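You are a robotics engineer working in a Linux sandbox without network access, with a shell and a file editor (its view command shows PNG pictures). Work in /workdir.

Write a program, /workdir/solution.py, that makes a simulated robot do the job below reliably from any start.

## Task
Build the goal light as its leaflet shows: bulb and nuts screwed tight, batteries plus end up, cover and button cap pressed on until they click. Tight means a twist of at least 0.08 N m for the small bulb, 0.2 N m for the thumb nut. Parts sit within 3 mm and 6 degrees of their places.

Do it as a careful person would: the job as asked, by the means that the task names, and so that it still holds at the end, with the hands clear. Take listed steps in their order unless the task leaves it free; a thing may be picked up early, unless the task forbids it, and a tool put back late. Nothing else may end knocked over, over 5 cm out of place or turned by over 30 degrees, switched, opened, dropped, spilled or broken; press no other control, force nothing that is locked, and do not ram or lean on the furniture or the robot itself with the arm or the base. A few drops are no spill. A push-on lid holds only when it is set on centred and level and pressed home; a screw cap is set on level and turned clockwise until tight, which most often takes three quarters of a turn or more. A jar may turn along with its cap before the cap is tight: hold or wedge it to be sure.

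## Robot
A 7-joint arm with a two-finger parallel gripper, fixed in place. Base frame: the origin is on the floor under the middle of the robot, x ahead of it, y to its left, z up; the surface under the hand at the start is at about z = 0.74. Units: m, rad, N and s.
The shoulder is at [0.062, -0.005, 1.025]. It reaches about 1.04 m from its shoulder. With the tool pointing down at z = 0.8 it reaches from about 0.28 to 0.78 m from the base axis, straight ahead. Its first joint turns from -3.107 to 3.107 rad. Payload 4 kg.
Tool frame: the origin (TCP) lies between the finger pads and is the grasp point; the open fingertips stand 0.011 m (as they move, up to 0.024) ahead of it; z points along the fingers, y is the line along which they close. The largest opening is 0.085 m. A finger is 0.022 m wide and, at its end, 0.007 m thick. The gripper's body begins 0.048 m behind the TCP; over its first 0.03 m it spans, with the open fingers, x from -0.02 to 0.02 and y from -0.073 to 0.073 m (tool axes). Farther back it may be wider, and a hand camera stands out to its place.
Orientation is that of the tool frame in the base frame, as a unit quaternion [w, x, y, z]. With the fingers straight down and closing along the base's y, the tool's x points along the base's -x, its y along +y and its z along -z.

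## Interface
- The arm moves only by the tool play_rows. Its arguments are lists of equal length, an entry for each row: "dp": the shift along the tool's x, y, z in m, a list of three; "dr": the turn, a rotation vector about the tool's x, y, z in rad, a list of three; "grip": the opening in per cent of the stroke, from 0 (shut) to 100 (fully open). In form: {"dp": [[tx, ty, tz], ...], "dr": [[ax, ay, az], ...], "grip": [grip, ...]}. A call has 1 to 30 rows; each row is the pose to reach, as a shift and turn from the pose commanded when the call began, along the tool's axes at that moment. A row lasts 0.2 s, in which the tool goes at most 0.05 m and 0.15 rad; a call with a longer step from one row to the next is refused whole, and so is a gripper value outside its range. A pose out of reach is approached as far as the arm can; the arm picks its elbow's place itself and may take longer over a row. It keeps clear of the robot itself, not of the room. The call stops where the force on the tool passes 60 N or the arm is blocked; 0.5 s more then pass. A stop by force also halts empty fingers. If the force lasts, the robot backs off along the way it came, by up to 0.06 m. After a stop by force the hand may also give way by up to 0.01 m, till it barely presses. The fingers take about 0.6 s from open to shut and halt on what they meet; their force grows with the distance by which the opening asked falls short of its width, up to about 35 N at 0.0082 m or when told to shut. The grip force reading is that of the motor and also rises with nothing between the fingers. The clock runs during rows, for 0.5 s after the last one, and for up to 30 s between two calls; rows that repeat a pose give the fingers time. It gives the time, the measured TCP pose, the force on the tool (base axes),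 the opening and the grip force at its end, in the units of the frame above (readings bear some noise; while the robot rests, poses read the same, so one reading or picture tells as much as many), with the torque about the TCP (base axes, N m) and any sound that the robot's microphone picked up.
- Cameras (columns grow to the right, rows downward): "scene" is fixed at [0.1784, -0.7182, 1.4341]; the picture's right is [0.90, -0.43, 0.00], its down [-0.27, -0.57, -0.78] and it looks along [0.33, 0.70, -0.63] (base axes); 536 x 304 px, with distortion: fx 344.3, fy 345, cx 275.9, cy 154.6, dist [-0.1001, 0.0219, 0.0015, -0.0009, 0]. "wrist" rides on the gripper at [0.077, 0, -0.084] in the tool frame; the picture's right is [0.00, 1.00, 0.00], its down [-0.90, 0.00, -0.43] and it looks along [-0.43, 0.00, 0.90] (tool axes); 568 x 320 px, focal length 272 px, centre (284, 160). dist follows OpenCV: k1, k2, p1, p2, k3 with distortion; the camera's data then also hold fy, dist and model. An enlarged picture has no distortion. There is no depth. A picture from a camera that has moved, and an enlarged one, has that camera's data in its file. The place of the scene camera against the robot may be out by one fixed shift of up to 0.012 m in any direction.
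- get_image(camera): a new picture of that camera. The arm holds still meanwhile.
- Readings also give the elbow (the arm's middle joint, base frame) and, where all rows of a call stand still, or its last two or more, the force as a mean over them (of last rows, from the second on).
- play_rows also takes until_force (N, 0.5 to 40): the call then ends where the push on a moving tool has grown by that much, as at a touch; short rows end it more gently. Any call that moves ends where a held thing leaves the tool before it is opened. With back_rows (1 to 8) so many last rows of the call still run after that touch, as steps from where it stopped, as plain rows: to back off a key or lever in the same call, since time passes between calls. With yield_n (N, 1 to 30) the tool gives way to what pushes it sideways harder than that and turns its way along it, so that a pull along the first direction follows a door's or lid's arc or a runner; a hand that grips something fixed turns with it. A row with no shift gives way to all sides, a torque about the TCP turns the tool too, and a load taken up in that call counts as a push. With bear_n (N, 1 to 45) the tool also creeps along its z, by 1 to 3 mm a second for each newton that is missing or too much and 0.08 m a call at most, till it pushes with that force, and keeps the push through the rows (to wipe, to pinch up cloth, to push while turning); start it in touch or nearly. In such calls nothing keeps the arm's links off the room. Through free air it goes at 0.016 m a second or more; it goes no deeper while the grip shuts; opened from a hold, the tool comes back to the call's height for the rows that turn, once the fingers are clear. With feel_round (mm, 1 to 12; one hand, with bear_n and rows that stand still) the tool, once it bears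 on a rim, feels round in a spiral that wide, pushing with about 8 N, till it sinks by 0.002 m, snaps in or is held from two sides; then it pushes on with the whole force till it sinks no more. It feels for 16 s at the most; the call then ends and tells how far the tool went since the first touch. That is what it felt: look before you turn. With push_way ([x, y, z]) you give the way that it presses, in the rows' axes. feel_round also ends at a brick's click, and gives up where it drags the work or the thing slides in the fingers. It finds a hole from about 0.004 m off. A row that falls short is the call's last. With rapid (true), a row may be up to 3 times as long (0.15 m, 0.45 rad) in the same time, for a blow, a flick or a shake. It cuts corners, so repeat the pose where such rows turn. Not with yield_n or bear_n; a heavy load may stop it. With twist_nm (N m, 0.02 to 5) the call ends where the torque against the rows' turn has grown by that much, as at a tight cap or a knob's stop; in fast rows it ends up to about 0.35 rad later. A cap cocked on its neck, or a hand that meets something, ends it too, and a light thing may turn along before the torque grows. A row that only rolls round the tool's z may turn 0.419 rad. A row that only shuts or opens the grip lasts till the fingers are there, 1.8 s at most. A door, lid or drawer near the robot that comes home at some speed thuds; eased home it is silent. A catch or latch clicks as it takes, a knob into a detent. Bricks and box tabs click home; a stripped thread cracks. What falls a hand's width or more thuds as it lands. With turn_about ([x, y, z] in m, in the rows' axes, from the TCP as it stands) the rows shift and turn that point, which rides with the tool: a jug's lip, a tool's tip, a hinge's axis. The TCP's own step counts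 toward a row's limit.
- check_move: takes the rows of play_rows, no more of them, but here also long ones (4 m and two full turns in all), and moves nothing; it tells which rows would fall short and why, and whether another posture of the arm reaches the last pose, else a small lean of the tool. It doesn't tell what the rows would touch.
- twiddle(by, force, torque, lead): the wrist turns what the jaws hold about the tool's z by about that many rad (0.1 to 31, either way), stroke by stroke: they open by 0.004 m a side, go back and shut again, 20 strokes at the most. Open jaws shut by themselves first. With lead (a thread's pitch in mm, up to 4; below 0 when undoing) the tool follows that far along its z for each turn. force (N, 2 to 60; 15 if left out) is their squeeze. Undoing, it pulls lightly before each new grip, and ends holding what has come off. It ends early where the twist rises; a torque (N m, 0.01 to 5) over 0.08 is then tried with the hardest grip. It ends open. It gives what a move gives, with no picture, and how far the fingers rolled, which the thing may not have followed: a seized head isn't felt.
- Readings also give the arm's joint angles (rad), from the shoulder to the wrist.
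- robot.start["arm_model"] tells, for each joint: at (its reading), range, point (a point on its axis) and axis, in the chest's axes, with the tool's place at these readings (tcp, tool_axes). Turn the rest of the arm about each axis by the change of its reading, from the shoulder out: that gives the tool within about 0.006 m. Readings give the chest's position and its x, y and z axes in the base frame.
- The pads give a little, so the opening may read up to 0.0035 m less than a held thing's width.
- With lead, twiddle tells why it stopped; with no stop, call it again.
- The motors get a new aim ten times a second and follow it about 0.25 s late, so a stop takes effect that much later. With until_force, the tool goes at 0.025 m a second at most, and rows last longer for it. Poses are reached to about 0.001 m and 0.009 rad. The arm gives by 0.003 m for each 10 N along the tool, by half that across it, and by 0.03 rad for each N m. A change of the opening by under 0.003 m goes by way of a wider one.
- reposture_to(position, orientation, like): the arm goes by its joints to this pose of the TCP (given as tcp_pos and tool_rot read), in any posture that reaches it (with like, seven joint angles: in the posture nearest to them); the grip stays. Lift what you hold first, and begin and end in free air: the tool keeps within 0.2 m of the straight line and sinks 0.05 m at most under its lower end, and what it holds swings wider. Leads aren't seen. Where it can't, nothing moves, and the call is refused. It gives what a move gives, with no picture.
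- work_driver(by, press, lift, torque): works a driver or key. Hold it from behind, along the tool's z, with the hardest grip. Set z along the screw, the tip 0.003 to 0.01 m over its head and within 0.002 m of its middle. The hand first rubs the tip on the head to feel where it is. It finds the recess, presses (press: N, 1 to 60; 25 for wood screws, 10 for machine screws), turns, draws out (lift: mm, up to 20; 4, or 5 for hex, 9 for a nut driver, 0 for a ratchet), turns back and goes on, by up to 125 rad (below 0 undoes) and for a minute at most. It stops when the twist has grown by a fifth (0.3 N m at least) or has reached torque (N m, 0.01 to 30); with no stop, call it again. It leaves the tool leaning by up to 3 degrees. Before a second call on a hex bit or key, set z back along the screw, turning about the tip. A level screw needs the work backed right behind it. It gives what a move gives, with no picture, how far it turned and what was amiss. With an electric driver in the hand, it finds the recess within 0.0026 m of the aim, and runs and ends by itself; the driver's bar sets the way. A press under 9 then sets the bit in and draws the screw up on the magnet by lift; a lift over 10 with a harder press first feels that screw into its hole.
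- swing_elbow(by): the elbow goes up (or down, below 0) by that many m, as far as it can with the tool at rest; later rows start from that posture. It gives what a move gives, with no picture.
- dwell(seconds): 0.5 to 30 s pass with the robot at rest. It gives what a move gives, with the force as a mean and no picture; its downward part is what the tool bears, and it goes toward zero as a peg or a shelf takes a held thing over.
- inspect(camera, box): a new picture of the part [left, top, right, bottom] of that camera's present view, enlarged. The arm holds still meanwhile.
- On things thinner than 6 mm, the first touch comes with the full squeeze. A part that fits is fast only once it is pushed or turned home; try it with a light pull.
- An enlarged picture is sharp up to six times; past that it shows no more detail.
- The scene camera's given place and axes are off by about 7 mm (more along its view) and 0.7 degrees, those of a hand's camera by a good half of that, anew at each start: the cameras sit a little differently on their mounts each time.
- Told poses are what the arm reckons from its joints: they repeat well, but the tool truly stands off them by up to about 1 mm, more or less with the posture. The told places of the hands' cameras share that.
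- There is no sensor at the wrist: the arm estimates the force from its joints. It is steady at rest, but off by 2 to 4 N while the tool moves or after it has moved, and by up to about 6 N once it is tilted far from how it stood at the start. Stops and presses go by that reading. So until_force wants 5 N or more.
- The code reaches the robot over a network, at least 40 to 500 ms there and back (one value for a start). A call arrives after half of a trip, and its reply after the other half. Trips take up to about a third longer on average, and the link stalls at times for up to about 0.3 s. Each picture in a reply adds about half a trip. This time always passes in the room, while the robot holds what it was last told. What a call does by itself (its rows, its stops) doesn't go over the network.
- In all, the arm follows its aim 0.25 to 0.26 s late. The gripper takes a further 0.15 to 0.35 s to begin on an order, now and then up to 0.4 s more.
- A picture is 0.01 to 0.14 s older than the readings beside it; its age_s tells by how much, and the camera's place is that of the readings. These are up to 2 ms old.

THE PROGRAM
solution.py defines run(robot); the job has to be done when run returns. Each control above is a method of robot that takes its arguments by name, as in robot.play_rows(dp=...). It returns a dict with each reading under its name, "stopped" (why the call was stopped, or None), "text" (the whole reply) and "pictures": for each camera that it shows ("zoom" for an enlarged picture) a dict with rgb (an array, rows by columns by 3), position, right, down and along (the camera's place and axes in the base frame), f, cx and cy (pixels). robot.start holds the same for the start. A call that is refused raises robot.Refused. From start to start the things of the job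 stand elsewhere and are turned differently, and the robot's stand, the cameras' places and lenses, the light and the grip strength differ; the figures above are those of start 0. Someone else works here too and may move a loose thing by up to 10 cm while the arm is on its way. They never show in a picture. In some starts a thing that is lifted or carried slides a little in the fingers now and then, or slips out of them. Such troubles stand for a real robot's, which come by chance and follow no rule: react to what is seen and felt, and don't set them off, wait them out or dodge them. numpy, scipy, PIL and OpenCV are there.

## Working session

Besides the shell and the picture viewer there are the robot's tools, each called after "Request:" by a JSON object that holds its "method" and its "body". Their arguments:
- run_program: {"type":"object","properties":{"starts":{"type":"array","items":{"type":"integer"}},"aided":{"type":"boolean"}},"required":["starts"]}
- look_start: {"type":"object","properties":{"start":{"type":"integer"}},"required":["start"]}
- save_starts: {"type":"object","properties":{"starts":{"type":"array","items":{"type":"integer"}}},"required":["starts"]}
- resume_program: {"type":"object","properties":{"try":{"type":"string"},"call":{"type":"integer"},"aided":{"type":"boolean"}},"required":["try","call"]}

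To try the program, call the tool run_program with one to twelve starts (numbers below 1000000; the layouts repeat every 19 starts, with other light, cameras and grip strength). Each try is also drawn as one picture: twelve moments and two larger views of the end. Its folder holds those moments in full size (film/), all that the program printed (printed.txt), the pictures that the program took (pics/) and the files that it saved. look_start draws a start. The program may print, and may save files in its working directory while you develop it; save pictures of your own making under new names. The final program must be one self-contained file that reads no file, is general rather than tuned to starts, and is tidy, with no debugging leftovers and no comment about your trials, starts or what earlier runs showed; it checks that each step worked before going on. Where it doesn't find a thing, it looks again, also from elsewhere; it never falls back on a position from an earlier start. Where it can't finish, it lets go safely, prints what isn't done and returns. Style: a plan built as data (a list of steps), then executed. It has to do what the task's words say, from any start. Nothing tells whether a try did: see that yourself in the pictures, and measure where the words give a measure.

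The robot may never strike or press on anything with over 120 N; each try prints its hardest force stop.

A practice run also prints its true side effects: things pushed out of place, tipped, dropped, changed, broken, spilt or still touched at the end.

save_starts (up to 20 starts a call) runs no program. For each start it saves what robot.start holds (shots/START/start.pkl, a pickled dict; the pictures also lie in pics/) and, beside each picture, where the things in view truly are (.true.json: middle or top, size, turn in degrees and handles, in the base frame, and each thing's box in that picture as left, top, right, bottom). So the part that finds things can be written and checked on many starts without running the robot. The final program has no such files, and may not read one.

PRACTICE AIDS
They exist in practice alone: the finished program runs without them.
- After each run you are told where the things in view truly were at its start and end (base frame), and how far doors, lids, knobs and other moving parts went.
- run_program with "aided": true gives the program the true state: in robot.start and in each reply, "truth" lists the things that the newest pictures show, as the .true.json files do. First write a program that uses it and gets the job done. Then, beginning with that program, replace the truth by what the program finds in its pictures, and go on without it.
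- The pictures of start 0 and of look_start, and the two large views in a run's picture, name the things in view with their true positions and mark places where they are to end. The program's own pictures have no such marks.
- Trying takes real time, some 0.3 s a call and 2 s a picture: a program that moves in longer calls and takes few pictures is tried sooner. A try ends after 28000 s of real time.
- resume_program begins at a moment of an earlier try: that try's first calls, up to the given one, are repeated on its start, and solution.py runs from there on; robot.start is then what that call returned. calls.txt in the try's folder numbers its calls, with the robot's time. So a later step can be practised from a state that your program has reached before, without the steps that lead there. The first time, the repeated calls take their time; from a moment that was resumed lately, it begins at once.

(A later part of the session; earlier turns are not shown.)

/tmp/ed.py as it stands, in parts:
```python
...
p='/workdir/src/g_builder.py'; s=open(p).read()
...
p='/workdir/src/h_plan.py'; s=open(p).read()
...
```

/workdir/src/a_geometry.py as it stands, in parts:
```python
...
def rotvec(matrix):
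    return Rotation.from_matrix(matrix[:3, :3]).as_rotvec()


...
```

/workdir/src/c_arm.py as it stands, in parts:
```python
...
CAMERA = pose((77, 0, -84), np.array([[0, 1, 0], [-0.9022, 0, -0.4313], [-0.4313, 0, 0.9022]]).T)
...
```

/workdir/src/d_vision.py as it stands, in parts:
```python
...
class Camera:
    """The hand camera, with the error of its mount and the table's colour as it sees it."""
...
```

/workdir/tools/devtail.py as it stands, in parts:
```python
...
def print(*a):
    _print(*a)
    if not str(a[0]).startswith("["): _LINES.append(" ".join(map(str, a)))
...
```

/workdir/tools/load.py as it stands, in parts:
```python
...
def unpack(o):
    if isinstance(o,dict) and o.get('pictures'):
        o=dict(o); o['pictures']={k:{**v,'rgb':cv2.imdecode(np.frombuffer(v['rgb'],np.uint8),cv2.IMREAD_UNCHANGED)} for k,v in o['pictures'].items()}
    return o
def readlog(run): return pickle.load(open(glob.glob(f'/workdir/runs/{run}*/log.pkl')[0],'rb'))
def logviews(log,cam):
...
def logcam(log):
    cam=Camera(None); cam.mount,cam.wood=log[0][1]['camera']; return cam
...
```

View /workdir/view/a.png

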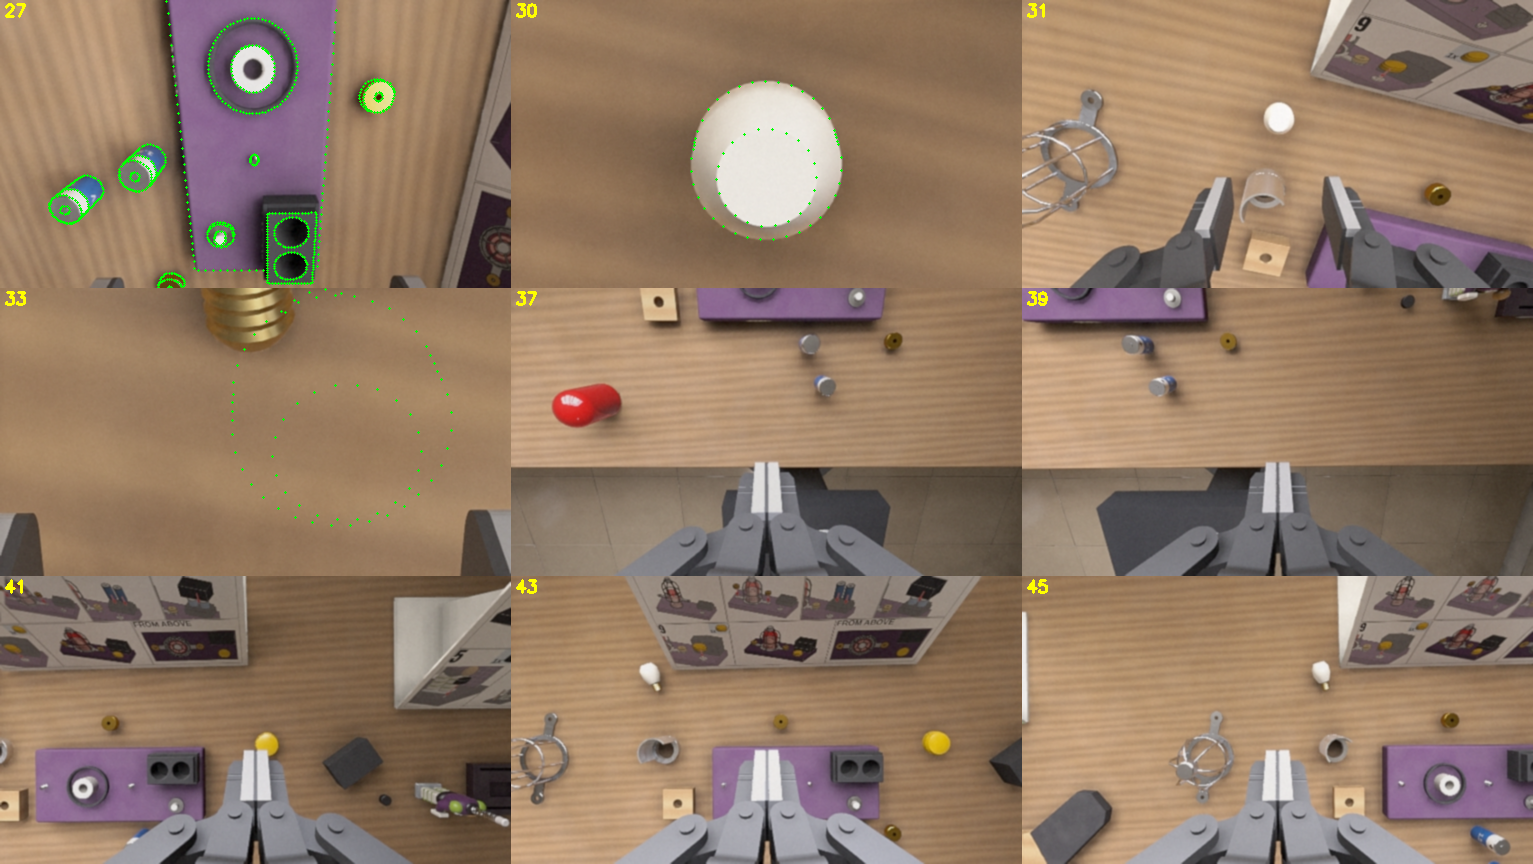

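```bash
cd /workdir; tools/py -c "
from load import *
log=readlog('019_start1')
for i in (28,29,32,34):
    n,k,o=log[i]; print(i,n,len(k.get('dp',[])),np.array(k['dp'][-1])*1e3, o['text'].replace('\n',' | ')[:420])
"; cut -c1-170 runs/019_start0/notes.txt | grep -v confirm
```

```text
28 play_rows 2 [0. 0. 0.] t: 60.5 | tcp_pos: [0.5715, 0.0771, 0.9735] | tool_rot: [0.0, 0.71, 0.705, 0.001] | force: [-1.4, 0.1, 1.5] | mean force: [-1.29, 0.11, 1.42] | moment: [-0.11, -0.26, -0.32] | opening: 0.0853 | grip_force: 0.0 | joint angles: [-0.009, 0.567, -0.265, 1.342, 0.148, 1.251, 1.3] | elbow: [0.2849, -0.0083, 1.381] | joints allow a turn about the tool's z of: [5.236, -2.443] | chest position: [0.0, -0.0001, 1.0246] | chest 
29 play_rows 14 [237.87 133.64  61.62] t: 64.2 | tcp_pos: [0.7056, 0.3149, 0.9127] | tool_rot: [-0.007, 0.99, 0.133, 0.051] | force: [-0.3, 0.5, 0.9] | moment: [-0.09, -0.03, -0.24] | opening: 0.0464 | grip_force: 0.0 | joint angles: [0.469, 1.087, 0.04, 0.482, -0.016, 1.471, -0.185] | elbow: [0.3949, 0.1641, 1.22] | joints allow a turn about the tool's z of: [2.967, -3.316] | chest position: [0.0, -0.0001, 1.0246] | chest axes: [[1.0, 0.0, 0.0], [0.0, 1.
32 play_rows 4 [-0.19  0.66 88.81] t: 67.2 | tcp_pos: [0.7142, 0.3168, 0.8238] | tool_rot: [-0.005, 0.991, 0.128, 0.049] | force: [0.0, -0.1, 1.2] | moment: [-0.01, -0.04, -0.31] | opening: 0.0464 | grip_force: 0.1 | joint angles: [0.468, 1.173, 0.04, 0.576, -0.017, 1.297, -0.194] | elbow: [0.4089, 0.17, 1.1881] | joints allow a turn about the tool's z of: [2.967, -3.491] | chest position: [0.0, -0.0001, 1.0246] | chest axes: [[1.0, 0.0, 0.0], [0.0, 1
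34 play_rows 5 [  5.95   0.06 -59.7 ] t: 69.7 | tcp_pos: [0.7142, 0.3164, 0.8845] | tool_rot: [-0.006, 0.99, 0.129, 0.049] | force: [-1.3, -1.0, 0.7] | moment: [0.2, -0.17, -0.21] | opening: 0.0464 | grip_force: 0.1 | joint angles: [0.466, 1.141, 0.042, 0.454, -0.017, 1.45, -0.192] | elbow: [0.4042, 0.1671, 1.1999] | joints allow a turn about the tool's z of: [2.967, -3.316] | chest position: [0.0, -0.0001, 1.0246] | chest axes: [[1.0, 0.0, 0.0], [0.0, 1
[1 8s] == screw in the bulb
[4 14s]    travel 1077 joint3 -0.01 joint7 -0.29
[27 53s]    calibrated True [571.85, 34.49] [0.42, 1.24, -0.22]
[27 53s]    found n cap:1.45  rest:1.43 lens:1.38 b nut:1.31 cover:1.30 b nut:1.29 ector:1.25 bulb:1.22 ttery:1.18 guard:1.10 ttery:1.08
[27 53s]   take bulb lean 0 roll -2.63 open 46 room 17.88
[37 81s]    closed 27.6 [0.29, -0.4, 0.3]
[38 81s]    load 0.54 [-0.1, -1.4, -0.1, 0.0] | 0.5 [-11.5, -1.6, 4.8, -14.3] 27.6
[42 92s]    base 0.81 [0.11, 0.09] 1.68
[42 92s]    load 0.57 [1.6, 3.4, -0.1, 0.1] | 0.55 [2.2, 3.4, -0.7, 0.1] 27.6
[45 96s]    base 0.84 [0.01, 0.24] -0.03
[45 96s]    load 0.48 [0.3, -0.2, -0.1, 0.1] | 0.5 [3.6, 0.0, 4.9, 27.1] 27.6
[47 100s]    down True 41.24 [0.67, 0.16] []
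[48 102s]    down True 41.14 [0.47, 0.16] []
[50 104s]    base 0.85 [0.09, 0.03] -0.91
[50 104s]    load 0.45 [0.0, 0.2, -0.0, 0.1] | 0.52 [3.6, 0.2, 3.8, 23.6] 27.6
[52 109s]    down False 37.05 [-0.02, -0.18] []
[60 157s]    twiddle 0.11  []
[62 179s]    twiddle 0.11 the twist at the wri []
[64 194s]    twiddle 0.14 the twist at the wri []
[66 196s]    base 0.82 [0.94, 0.39] -2.72
[66 196s]    check 0.64 [-0.08, 0.02, 1.26] [2.87, 1.78, 0.01]
[66 196s] == set the reflector
[66 196s]   take reflector lean 0 roll -2.77 open 65 room 12.15
[75 215s]    closed 46.8 [-0.12, -0.21, 0.4]
[76 215s]    load 0.68 [0.3, -1.4, -0.1, 0.6] | 0.7 [0.5, -1.4, -0.3, 0.8] 46.8
[79 224s]    base 0.71 [0.1, -0.31] -2.43
[79 224s]    load 0.55 [2.9, 1.8, 0.0, -0.1] | 0.6 [2.5, 1.6, 0.9, 0.3] 46.8
[81 227s]    base 0.74 [0.06, -0.11] -1.24
[81 227s]    load 0.6 [-0.2, 0.2, 0.1, 0.0] | 0.6 [0.7, 0.1, 4.4, 9.6] 46.8
[83 233s]    down False 27.96 [0.62, 0.71] []
[86 236s]    base 0.75 [0.07, 0.24] 3.79
[86 236s]    check 0.8 [-0.41, 1.11, 0.19] [7.57, -1.72, -7.36]
[86 236s] == set the lens
[86 236s]   take lens lean 0 roll -0.11 open 76 room 40.0
[95 252s]    closed 57.6 [0.66, 0.5, -0.1]
[96 252s]    load 0.81 [0.2, 0.8, -0.0, -0.0] | 0.81 [0.4, 0.8, -0.7, -0.7] 57.6
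[99 258s]    base 0.72 [-0.17, -0.32] -2.64
[99 258s]    load 0.85 [0.6, -0.4, -0.0, 0.0] | 0.85 [0.9, -0.3, -1.0, 0.7] 57.6
[101 261s]    base 0.73 [0.08, 0.28] -2.47
[101 261s]    load 0.86 [0.4, -0.3, -0.0, 0.0] | 0.86 [0.7, -0.3, -0.7, 1.2] 57.6
[103 266s]    down False 28.26 [0.18, -0.0] []
[106 270s]    base 0.74 [0.16, -0.05] 3.47
[106 270s]    check 0.9 [0.71, 0.13, 0.72] [-0.95, -10.38, 0.01]
[106 270s] == set the guard
[106 270s]   take guard lean 0 roll 0.9 open 42 room 40.0
[115 285s]    closed 24.0 [0.11, 0.13, -0.11]
[116 285s]    load 0.71 [-0.2, 2.0, 0.0, -0.0] | 0.71 [-0.2, 2.0, 0.1, -0.1] 24.0
[118 293s]    travel 1013 joint3 -0.36 joint7 -0.21
[119 293s]    base 0.68 [-0.16, -0.4] -1.99
[119 293s]    load 0.63 [2.7, -1.6, 0.0, 0.1] | 0.63 [2.6, -1.6, 0.2, 0.3] 24.0
[124 301s]    base 0.74 [-0.64, 0.51] -0.09
[124 301s]    load 0.69 [-0.2, 0.2, -0.0, 0.1] | 0.7 [-0.0, 0.2, -0.4, 0.5] 24.0
[126 307s]    down False 28.12 [-0.21, 0.06] []
[129 311s]    base 0.58 [1.57, -0.3] -0.44
[129 311s]    check 0.63 [-0.31, 1.17, 0.45] [7.5, 2.35, -1.79]
[129 311s] == screw on the first nut
[129 311s]   take thumb nut lean 0 roll -2.39 open 43.3 room 19.35
[138 327s]    closed 25.2 [-0.19, -0.4, 0.59]
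[139 327s]    load 0.77 [-0.3, -1.5, -0.0, 0.2] | 0.77 [0.3, -1.5, -0.6, 2.0] 25.2
[142 340s]    travel 899 joint3 -0.85 joint7 1.3
[143 340s]    base 0.63 [-0.63, 0.21] 2.24
[143 340s]    load 0.64 [-0.2, 3.3, 0.0, 0.1] | 0.67 [0.1, 3.3, -0.1, 2.1] 25.2
[146 344s]    base 0.5 [-0.12, -0.26] -0.51
[146 344s]    load 0.67 [-0.7, -0.3, -0.0, 0.0] | 0.68 [-0.6, -0.3, 0.0, 0.4] 25.2
[148 348s]    down False 37.92 [0.02, -0.14] []
[166 489s]    twiddle 0.23 the twist at the wri []
[168 506s]    twiddle 0.33 the twist at the wri []
[170 507s]    base 0.43 [1.1, 1.01] -4.64
[170 507s]    check 0.72 [0.08, 0.13, 0.12] [7.63, 7.77, -0.12]
[170 507s] == screw on the second nut
[170 507s]   take thumb nut lean 0 roll 0.02 open 43.3 room 40.0
[179 523s]    closed 25.7 [0.1, 0.03, -0.11]
[180 523s]    load 0.67 [0.2, -0.7, 0.1, 0.2] | 0.71 [0.4, -0.7, -0.0, 2.5] 25.7
[183 530s]    base 0.71 [-0.97, 0.11] -6.47
[183 530s]    load 0.68 [-0.6, -0.8, 0.0, 0.1] | 0.69 [-0.8, -0.8, 0.5, 1.6] 25.7
[188 536s]    base 0.61 [0.01, 0.03] -6.96
[188 536s]    load 0.58 [-0.6, 0.1, 0.0, 0.0] | 0.62 [-0.7, 0.1, 0.3, 0.5] 25.7
[193 545s]    down False 37.91 [-0.24, 0.1] []
[211 689s]    twiddle 0.23 the twist at the wri []
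[213 705s]    twiddle 0.33 the twist at the wri []
[215 706s]    base 0.58 [-0.48, -0.61] -13.35
[215 706s]    check 0.72 [-0.08, 0.29, 0.52] [-7.36, -10.88, 0.06]
[215 706s] == put in the first battery
[215 706s]   take battery lean 0 roll -0.33 open 44.2 room 21.47
[224 721s]    closed 25.9 [-0.02, -0.12, -0.11]
[225 721s]    load 0.64 [-0.4, -0.3, -0.1, 0.0] | 0.53 [-1.0, -0.3, 2.2, 4.9] 25.9
[228 728s]    base 0.73 [-0.21, -0.5] -9.59
[228 728s]    load 0.51 [-0.9, -1.6, -0.0, 0.0] | 0.5 [-1.0, -1.6, 0.1, 0.2] 25.9
[233 734s]    base 0.74 [0.1, 0.16] -9.48
[233 734s]    load 0.57 [0.1, 0.1, -0.0, 0.0] | 0.56 [0.2, 0.1, -0.1, 0.2] 25.9
[235 742s]    down False 30.1 [0.47, 0.31] []
[238 745s]    base 0.75 [-0.04, 0.03] -11.0
[238 745s]    check 0.66 [-0.25, -0.27, -0.11] [3.71, 12.09, -0.01]
[238 745s] == put in the second battery
[238 745s]   take battery lean 0 roll 0.06 open 44.2 room 40.0
[247 760s]    closed 25.7 [0.45, -0.05, 0.29]
[248 760s]    load 0.66 [-0.5, 0.5, -0.0, -0.0] | 0.58 [-1.3, 0.5, 2.7, 5.2] 25.7
[251 767s]    base 0.81 [-0.15, -0.21] -11.4
[251 767s]    load 0.61 [-0.6, -2.2, -0.0, 0.1] | 0.59 [-0.4, -2.2, -0.4, 0.3] 25.7
[256 774s]    base 0.78 [-0.18, 0.11] -13.27
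[256 774s]    load 0.62 [-0.0, 0.1, -0.0, 0.1] | 0.63 [-0.0, 0.1, 0.1, 0.3] 25.7
[261 786s]    down False 30.07 [0.22, -0.06] []
[264 789s]    base 0.78 [0.08, -0.32] -12.91
[264 789s]    check 0.75 [-0.18, -0.15, 0.73] [-1.33, 2.36, -0.0]
[264 789s] == press on the cover
[264 789s]   take battery cover lean 0 roll 2.67 open 64.5 room 40.0
[274 808s]    closed 47.3 [0.41, -0.03, 0.04]
[275 808s]    load 0.78 [-0.2, 1.3, -0.1, -0.5] | 0.78 [-0.2, 1.3, -0.2, -0.6] 47.3
[279 820s]    base 0.68 [0.17, 0.23] -10.94
[279 820s]    load 0.79 [1.5, -3.3, 0.1, 0.2] | 0.8 [1.4, -3.3, 0.3, 0.3] 47.3
[284 827s]    base 0.78 [-0.34, 0.09] -10.32
[284 827s]    load 0.7 [0.4, 0.1, 0.1, 0.1] | 0.71 [0.2, 0.1, 0.4, -0.0] 47.3
[289 836s]    down False 49.33 [0.59, 0.41] []
[290 840s]    pressed 47.72 ['heard: snap']
[293 843s]    base 0.79 [-0.01, 0.08] -7.15
[293 843s]    check 0.77 [0.01, -0.06, 1.58] [0.81, -0.98, -5.15]
[293 843s] == press on the button cap
[293 843s]   take button cap lean 0 roll -0.06 open 58 room 40.0
[302 857s]    closed 39.6 [-0.11, -0.5, 0.25]
[303 857s]    load 0.71 [-0.0, -1.0, 0.3, 0.2] | 0.72 [-0.4, -1.0, 0.7, -0.3] 39.6
[306 862s]    base 0.57 [0.25, 0.34] -10.41
[306 862s]    load 0.75 [0.1, 2.0, -0.0, -0.1] | 0.72 [-0.3, 2.0, -1.9, -35.0] 39.6
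[311 869s]    base 0.45 [-0.05, 0.45] -10.44
[311 869s]    load 0.79 [0.1, -0.5, 0.0, -0.0] | 0.79 [-0.2, -0.5, 0.3, -0.5] 39.6
[316 878s]    down False 34.8 [0.31, 0.21] []
[317 882s]    pressed 31.9 ['heard: snap']
[320 885s]    base 0.48 [-0.03, 0.08] -11.39
[320 885s]    check 0.82 [-0.33, 0.18, -0.38] [-1.46, 1.21, 0.03]
[322 891s]    travel 1050 joint3 -0.24 joint7 -0.21
```

```bash
cd /workdir; tools/py -c "
from load import *
log=readlog('019_start0'); V=logviews(log,logcam(log))
for k in list(V)[10:34]:
    v=V[k]; d=inv(v.tool)@v.told@inv(CAMERA); print(k,d[:3,3],rotvec(d)*1e3, round(log[k][2]['t']-log[k-1][2]['t'],2) if 't' in log[k][2] else None, list(log[k][2]['pictures'].values())[0].get('age_s'))
print(log[38][2].keys(), log[38][2]['text']); print({k:v for k,v in log[38][2]['pictures']['zoom'].items() if k!='rgb'})
print(log[31][2]['text'])
"
```

```text
25 [-0.26  1.98 -0.74] [-1.18 -0.28  1.48] None 0.035
27 [-0.22  1.79 -1.04] [ 0.25 -2.03 -1.63] None 0.02
31 [-1.61 -1.55 -1.19] [2.96 0.83 0.34] None 0.043
32 [-1.65 -1.68 -1.3 ] [2.89 0.7  0.29] None 0.046
34 [-1.6  -1.28 -1.18] [2.5  1.01 0.13] None 0.044
38 [-1.46 -1.48 -0.79] [ 2.49  0.91 -0.01] None 0.05
42 [ 0.05  1.97 -0.79] [ 0.74 -1.08  1.19] None 0.018
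45 [ 0.28  1.77 -0.81] [-0.49  0.29 -1.55] None 0.025
50 [ 0.13  1.93 -0.7 ] [-0.48  0.38 -1.54] None 0.046
66 [ 0.43  1.81 -0.43] [-0.87 -0.41 -0.33] None 0.049
69 [-1.15 -1.53 -0.96] [ 3.09  2.85 -0.03] None 0.019
70 [-1.16 -1.53 -0.96] [ 3.11  2.81 -0.03] None 0.045
72 [-1.   -1.6  -0.72] [2.52 1.27 0.11] None 0.04
76 [-1.5  -1.27 -0.5 ] [ 2.35  1.36 -0.24] None 0.019
79 [ 1.86  0.34 -0.73] [-2.86  3.19 -0.64] None 0.032
81 [ 1.87  0.48 -1.01] [-1.4   1.36 -0.26] None 0.03
86 [ 1.8   0.59 -0.39] [-2.79  1.59 -0.15] None 0.02
89 [ 1.53  0.88 -1.  ] [-1.89  3.18  0.52] None 0.042
90 [ 1.53  0.88 -1.  ] [-1.89  3.18  0.52] None 0.022
92 [ 1.59  1.06 -0.71] [-2.28  3.06  0.15] None 0.03
96 [ 1.18  0.95 -0.61] [-1.68  2.3  -0.1 ] None 0.038
99 [ 1.88  0.62 -0.76] [-0.66  1.63  0.98] None 0.031
101 [ 1.94  0.39 -0.49] [-0.45  1.98  0.  ] None 0.042
106 [ 1.97  0.45 -0.33] [-1.5   1.69 -0.22] None 0.035
dict_keys(['stopped', 'text', '3.17 times; it has an f, cx and cy of its own', 'pictures']) 3.17 times; it has an f, cx and cy of its own
{'position': array([ 0.63, -0.03,  0.87]), 'right': array([-0.51,  0.86, -0.  ]), 'down': array([0.78, 0.46, 0.43]), 'along': array([ 0.37,  0.21, -0.9 ]), 'f': 861.2, 'cx': 285.6, 'cy': -25.3, 'age_s': 0.05}
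5.00 times; it has an f, cx and cy of its own
```

```bash
cd /workdir; tools/py -c "
from load import *
for run in ('019_start0','019_start1','019_start2','019_start3','018_start25'):
    log=readlog(run); V=logviews(log,Camera(None))
    D=np.array([np.r_[(v.told-v.tool@CAMERA)[:3,3], 1e3*rotvec(v.told@inv(v.tool@CAMERA))] for v in V.values()])
    L=np.array([np.r_[(inv(v.tool)@v.told)[:3,3]-CAMERA[:3,3]] for v in V.values()])
    A=np.vstack([np.hstack([np.eye(3),v.tool[:3,:3]]) for v in V.values()]); x=np.linalg.lstsq(A,D[:,:3].ravel(),rcond=None)[0]
    print(run,'world',D.mean(0),D.std(0),'local',L.std(0),'fit',x,(A@x-D[:,:3].ravel()).std())
    s=log[0][2]; s=unpack(s); p=s['pictures']['wrist']; print('   start',s['tcp_pos'],p['position'].tolist(),s['tool_rot'])
log=readlog('019_start0'); V=logviews(log,Camera(None))
for k in list(V)[:40:2]: v=V[k]; print(k,v.tool[:3,3],(v.told-v.tool@CAMERA)[:3,3], 1e3*rotvec(v.told@inv(v.tool@CAMERA)))
"
```

```text
019_start0 world [ 1.67 -0.23  0.87 -2.15 -1.42  0.22] [0.24 0.22 0.24 1.25 1.21 0.75] local [1.14 1.21 0.28] fit [ 1.75 -0.26  0.1  -0.17 -0.01 -0.78] 0.20777175669674608
   start [0.4297, 0.291, 1.0237] [0.3545, 0.2908, 1.1083] [0.0, 0.0, 1.0, 0.0]
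019_start1 world [ 1.46  0.94  0.89 -0.78 -1.72  0.04] [0.28 0.3  0.27 0.85 1.07 0.7 ] local [0.69 0.7  0.39] fit [ 1.72  1.02  0.19 -0.11  0.09 -0.75] 0.266359233719411
   start [0.4274, 0.1699, 1.0126] [0.3521, 0.171, 1.0974] [0.0, 0.0, 1.0, 0.0]
019_start2 world [ 1.53 -1.06  0.9   0.1  -1.14  0.92] [0.25 0.21 0.21 0.87 1.06 0.7 ] local [0.82 1.38 0.29] fit [ 1.65 -1.1   0.34 -0.16 -0.01 -0.58] 0.1993897265064308
   start [0.4511, 0.0893, 1.0974] [0.3758, 0.0882, 1.1823] [0.0, 0.0, 1.0, 0.0]
019_start3 world [-1.65  0.51  0.84 -1.27 -2.37  0.3 ] [0.21 0.23 0.25 1.02 1.14 0.72] local [0.92 0.94 0.31] fit [-1.53  0.51  0.17 -0.15  0.02 -0.68] 0.21148424535236196
   start [0.3346, 0.3154, 1.0088] [0.2564, 0.3158, 1.0935] [0.0, 0.0, 1.0, 0.001]
018_start25 world [-1.2  -0.94  0.83 -0.56 -1.2   0.67] [0.26 0.24 0.3  1.01 0.87 0.86] local [0.55 0.85 0.35] fit [-1.04 -0.91  0.27 -0.15  0.05 -0.58] 0.2495225438917469
   start [0.2821, -0.357, 1.0717] [0.2042, -0.3581, 1.1565] [0.0, 0.0, 1.0, 0.0]
5 [ 444.   100.4 1076.9] [ 1.62 -0.35  0.78] [-2.04 -1.81  0.42]
9 [ 686.4 -159.9 1061.7] [ 0.75 -0.17  1.29] [-3.54 -4.48  1.01]
13 [ 685.2  379.8 1061.4] [ 1.37 -0.22  0.75] [-2.   -1.88  0.91]
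17 [573.3 -22.6 973.1] [1.57 0.4  0.95] [-2.22 -1.76 -0.23]
21 [572.9  38.2 833.8] [ 1.51 -0.16  1.12] [-3.95 -1.57  0.27]
25 [573.2  37.4 834.4] [ 1.99 -0.24  0.72] [-0.28 -1.18 -1.48]
31 [698.4   9.4 911.1] [ 2.09 -0.27  1.26] [-2.98 -0.76 -0.34]
34 [698.5  10.2 823.1] [ 1.99 -0.07  1.26] [-2.67 -0.37 -0.13]
42 [573.6  34.2 855.7] [ 2.03 -0.62  0.7 ] [-0.74  1.08 -1.19]
50 [569.8  33.8 837.6] [ 1.7  -0.54  0.73] [ 0.18 -0.59  1.54]
69 [459.3 148.5 907.2] [ 1.88 -0.02  1.19] [-4.2   0.06  0.02]
72 [458.9 149.8 827.9] [ 1.74 -0.33  0.81] [-2.74 -0.67 -0.09]
79 [573.1  33.2 861.7] [ 1.6  -0.05  0.96] [-2.86 -3.18  0.68]
86 [570.2  36.  869.5] [ 1.66 -0.35  0.51] [-2.79 -1.58  0.16]
90 [651.9 232.5 903.5] [ 1.42 -0.41  1.24] [-1.   -3.56 -0.51]
96 [652.6 233.7 791.3] [ 1.16 -0.52  0.79] [-1.03 -2.66  0.11]
101 [572.8  35.7 835.2] [ 1.77 -0.35  0.65] [-0.45 -1.98  0.01]
109 [410.7 257.9 929.2] [ 1.61 -0.63  0.69] [-0.2  -1.96  0.62]
112 [410.3 258.3 893.3] [ 1.84 -0.58  0.98] [ 0.78 -0.84 -0.21]
119 [ 573.8   36.3 1001.3] [1.74 0.02 0.69] [-1.74 -0.91  0.51]
```

```bash
cd /workdir; for s in 2 3; do echo; grep -E "==|down|twiddle|pressed|check|put down|take|travel|found" runs/019_start$s/notes.txt | cut -c1-130 | sed 's/^\[[0-9]* //; s/  */ /g' | tr '\n' ';' | cut -c1-4200; done; tools/py -c "
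from load import *
X=[];Y=[]
for run in ('019_start0','019_start1','019_start2','019_start3','018_start25'):
    log=readlog(run); V=logviews(log,Camera(None))
    D=np.array([1e3*rotvec(v.told@inv(v.tool@CAMERA)) for v in V.values()])
    A=np.vstack([np.hstack([np.eye(3),v.tool[:3,:3]]) for v in V.values()]); x=np.linalg.lstsq(A,D.ravel(),rcond=None)[0]
    s=unpack(log[0][2]); p=s['pictures']['wrist']; print(run,x,(A@x-D.ravel()).std(), [np.round(p[k],4).tolist() for k in ('right','down','along')])
"
```

```text
9s] == screw in the bulb;13s] travel 1077 joint3 -0.05 joint7 -0.29;42s] found n cap:1.47 lens:1.44 rest:1.38 b nut:1.34 ector:1.34 cover:1.30 b nut:1.28 ttery:1.24 bulb:1.24 guard:1.13 tter;42s] take bulb lean 0.3 roll 0.05 open 46 room 34.68;69s] put down [558.97, 383.75, 740.13] 0.0;69s] take bulb lean 0 roll -0.78 open 46 room 24.2;92s] down True 36.95 [0.24, -0.12] [];137s] twiddle 0.11 [];158s] twiddle 0.11 the twist at the wri [];173s] twiddle 0.14 the twist at the wri [];174s] check 0.61 [-0.07, -0.02, 0.84] [1.28, 4.91, 0.01];174s] == set the reflector;174s] take reflector lean 0.5 roll -0.37 open 65 room 40.0;193s] travel 802 joint3 -0.93 joint7 1.26;197s] put down [557.6, 384.13, 740.4] 0.01;197s] take reflector lean 0 roll -2.62 open 56 room 4.5;231s] down False 27.99 [-0.22, 0.01] [];233s] check 0.74 [-0.27, 0.7, -0.07] [8.24, 0.72, -9.82];233s] == set the lens;233s] take lens lean 0 roll 0.05 open 76 room 40.0;262s] down False 28.17 [0.43, -0.05] [];265s] check 0.88 [0.61, -0.25, 0.86] [1.57, -10.1, -0.01];265s] == set the guard;265s] take guard lean 0 roll -1.24 open 42 room 40.0;281s] travel 1012 joint3 -0.34 joint7 -0.37;296s] down False 27.91 [-0.13, 0.16] [];298s] check 0.65 [0.23, 0.44, -0.18] [5.45, 1.32, -8.16];298s] == screw on the first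 nut;298s] take thumb nut lean 0 roll -0.03 open 43.3 room 40.0;324s] down False 37.77 [-0.37, -0.08] [];461s] twiddle 0.23 the twist at the wri [];477s] twiddle 0.33 [];478s] check 0.68 [0.14, 0.24, 0.17] [9.11, 1.82, -0.1];478s] == screw on the second nut;478s] take thumb nut lean 0 roll 0.01 open 43.3 room 40.0;500s] down False 37.66 [0.06, 0.03] [];636s] twiddle 0.23 the twist at the wri [];646s] twiddle 0.33 [];647s] check 0.78 [-0.21, 0.12, -0.57] [4.34, -0.03, -0.02];647s] == put in the first battery;647s] take battery lean 0.3 roll -0.39 open 44.2 room 18.42;671s] put down [486.04, 77.5, 740.49] 0.01;671s] take battery lean 0 roll 0.08 open 44.2 room 24.77;698s] down False 29.8 [-0.24, 0.44] [];700s] check 0.63 [-0.04, 0.24, 0.79] [-1.4, 3.54, -0.01];700s] == put in the second battery;700s] take battery lean 0 roll -0.77 open 44.2 room 19.45;723s] down False 29.79 [0.06, 0.15] [];726s] check 0.74 [-0.06, 0.06, 0.6] [-2.31, 1.77, -0.02];726s] == press on the cover;726s] take battery cover lean 0 roll -1.11 open 64.5 room 40.0;750s] down False 48.94 [0.48, 0.38] [];753s] pressed 48.14 ['heard: snap'];756s] check 0.74 [-0.17, 0.12, 2.07] [9.31, 6.82, 3.16];756s] == press on the button cap;756s] take button cap lean 0 roll -1.95 open 58 room 16.24;781s] down False 33.95 [-0.44, -0.43] [];784s] pressed 32.35 [];793s] pressed on top 34.4 ['heard: snap'];794s] check 0.79 [0.46, 0.29, -0.22] [-2.78, -2.39, 0.01];798s] travel 1050 joint3 -0.04 joint7 -0.14;

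8s] == screw in the bulb;12s] travel 1077 joint3 -0.04 joint7 -0.3;48s] found n cap:1.46 lens:1.43 ector:1.40 rest:1.40 b nut:1.27 b nut:1.27 bulb:1.24 cover:1.23 guard:1.16 ttery:1.15 tter;48s] take bulb lean 0 roll 2.58 open 46 room 19.52;86s] down True 36.94 [-0.43, -0.45] [];133s] twiddle 0.11 [];154s] twiddle 0.11 the twist at the wri [];169s] twiddle 0.14 the twist at the wri [];171s] check 0.55 [-0.05, -0.0, 1.48] [3.37, -1.3, -0.0];171s] == set the reflector;171s] take reflector lean 0.4 roll -0.39 open 65 room 14.1;198s] put down [684.65, -47.82, 740.43] 0.0;198s] take reflector lean 0 roll 1.65 open 65 room 37.81;230s] down False 28.07 [-0.09, -0.01] [];234s] check 0.79 [-0.1, 1.33, -0.09] [10.57, -1.41, -10.23];234s] == set the lens;234s] take lens lean 0 roll -0.03 open 76 room 40.0;267s] down False 27.96 [0.12, -0.12] [];271s] check 0.89 [0.75, -0.14, 1.19] [-0.71, -9.45, 0.01];271s] == set the guard;271s] take guard lean 0.1 roll -0.13 open 42 room 40.0;294s] put down [378.68, 168.65, 739.95] 0.0;294s] take guard lean 0 roll -0.88 open 42 room 40.0;311s] travel 1013 joint3 -0.2 joint7 -0.41;327s] down False 27.69 [0.28, 0.39] [];330s] check 0.63 [0.34, 0.59, -0.22] [2.88, 2.53, 1.66];330s] == screw on the first nut;330s] take thumb nut lean 0 roll 1.13 open 43.3 room 8.81;359s] down False 37.75 [-0.77, 0.18] [];503s] twiddle 0.23 the twist at the wri [];518s] twiddle 0.33 the twist at the wri [];519s] check 0.69 [-0.34, -0.78, 0.14] [14.32, 9.08, -0.24];519s] == screw on the second nut;519s] take thumb nut lean 0 roll -0.03 open 43.3 room 40.0;553s] down False 37.81 [0.1, 0.08] [];696s] twiddle 0.23 the twist at the wri [];711s] twiddle 0.33 the twist at the wri [];712s] check 0.75 [-0.04, -0.13, 0.53] [-6.82, 4.68, 0.05];712s] == put in the first battery;712s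] take battery lean 0 roll 0.13 open 44.2 room 31.29;746s] down False 29.91 [0.35, -0.05] [];749s] check 0.67 [-0.4, -0.16, -0.31] [2.42, 8.13, 0.01];749s] == put in the second battery;749s] take battery lean 0 roll -0.12 open 44.2 room 40.0;781s] down False 30.06 [0.76, 0.24] [];784s] check 0.72 [-0.3, -0.31, 0.37] [-2.36, -4.22, -0.01];784s] == press on the cover;784s] take battery cover lean 0.3 roll -0.17 open 64.5 room 17.44;806s] put down [630.3, -263.97, 739.99] 0.0;806s] take battery cover lean 0 roll 0.04 open 64.5 room 4.46;836s] down False 49.04 [0.26, -0.08] [];840s] pressed 48.03 ['heard: snap'];843s] check 0.78 [0.14, -0.05, 2.17] [2.5, -6.6, -3.71];843s] == press on the button cap;843s] take button cap lean 0 roll 0.02 open 58 room 40.0;870s] down True 40.79 [-0.05, 0.06] [];872s] down True 40.69 [0.4, -0.19] [];881s] down False 34.62 [-0.07, -0.44] [];884s] pressed 31.92 ['heard: snap'];887s] check 0.8 [-0.03, 0.25, -0.41] [-1.03, 3.04, 0.01];892s] travel 1050 joint3 -0.47 joint7 -0.28;
019_start0 [-2.   -1.01 -0.31  0.07  1.19 -0.53] 0.8896281923829042 [[-0.0006, 1.0, -0.0019], [0.9022, 0.0014, 0.4313], [0.4313, -0.0015, -0.9022]]
019_start1 [-0.82 -0.81  1.24 -0.27  1.02  1.18] 0.8378275611897158 [[0.0006, 1.0, -0.0007], [0.9025, -0.0002, 0.4308], [0.4308, -0.0008, -0.9025]]
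019_start2 [ 0.38 -0.52 -0.57  0.05  1.06 -1.51] 0.7457065159988238 [[-0.0004, 1.0, 0.0004], [0.9024, 0.0002, 0.4308], [0.4308, 0.0005, -0.9024]]
019_start3 [-1.3  -1.69  0.02  0.14  1.13 -0.28] 0.825713551489789 [[-0.001, 1.0, 0.0002], [0.9019, 0.0008, 0.432], [0.432, 0.0006, -0.9019]]
018_start25 [-0.57 -0.56  0.82 -0.04  0.9   0.15] 0.8417186014253033 [[-0.0006, 1.0, -0.001], [0.9027, 0.0009, 0.4304], [0.4304, -0.0006, -0.9027]]
```

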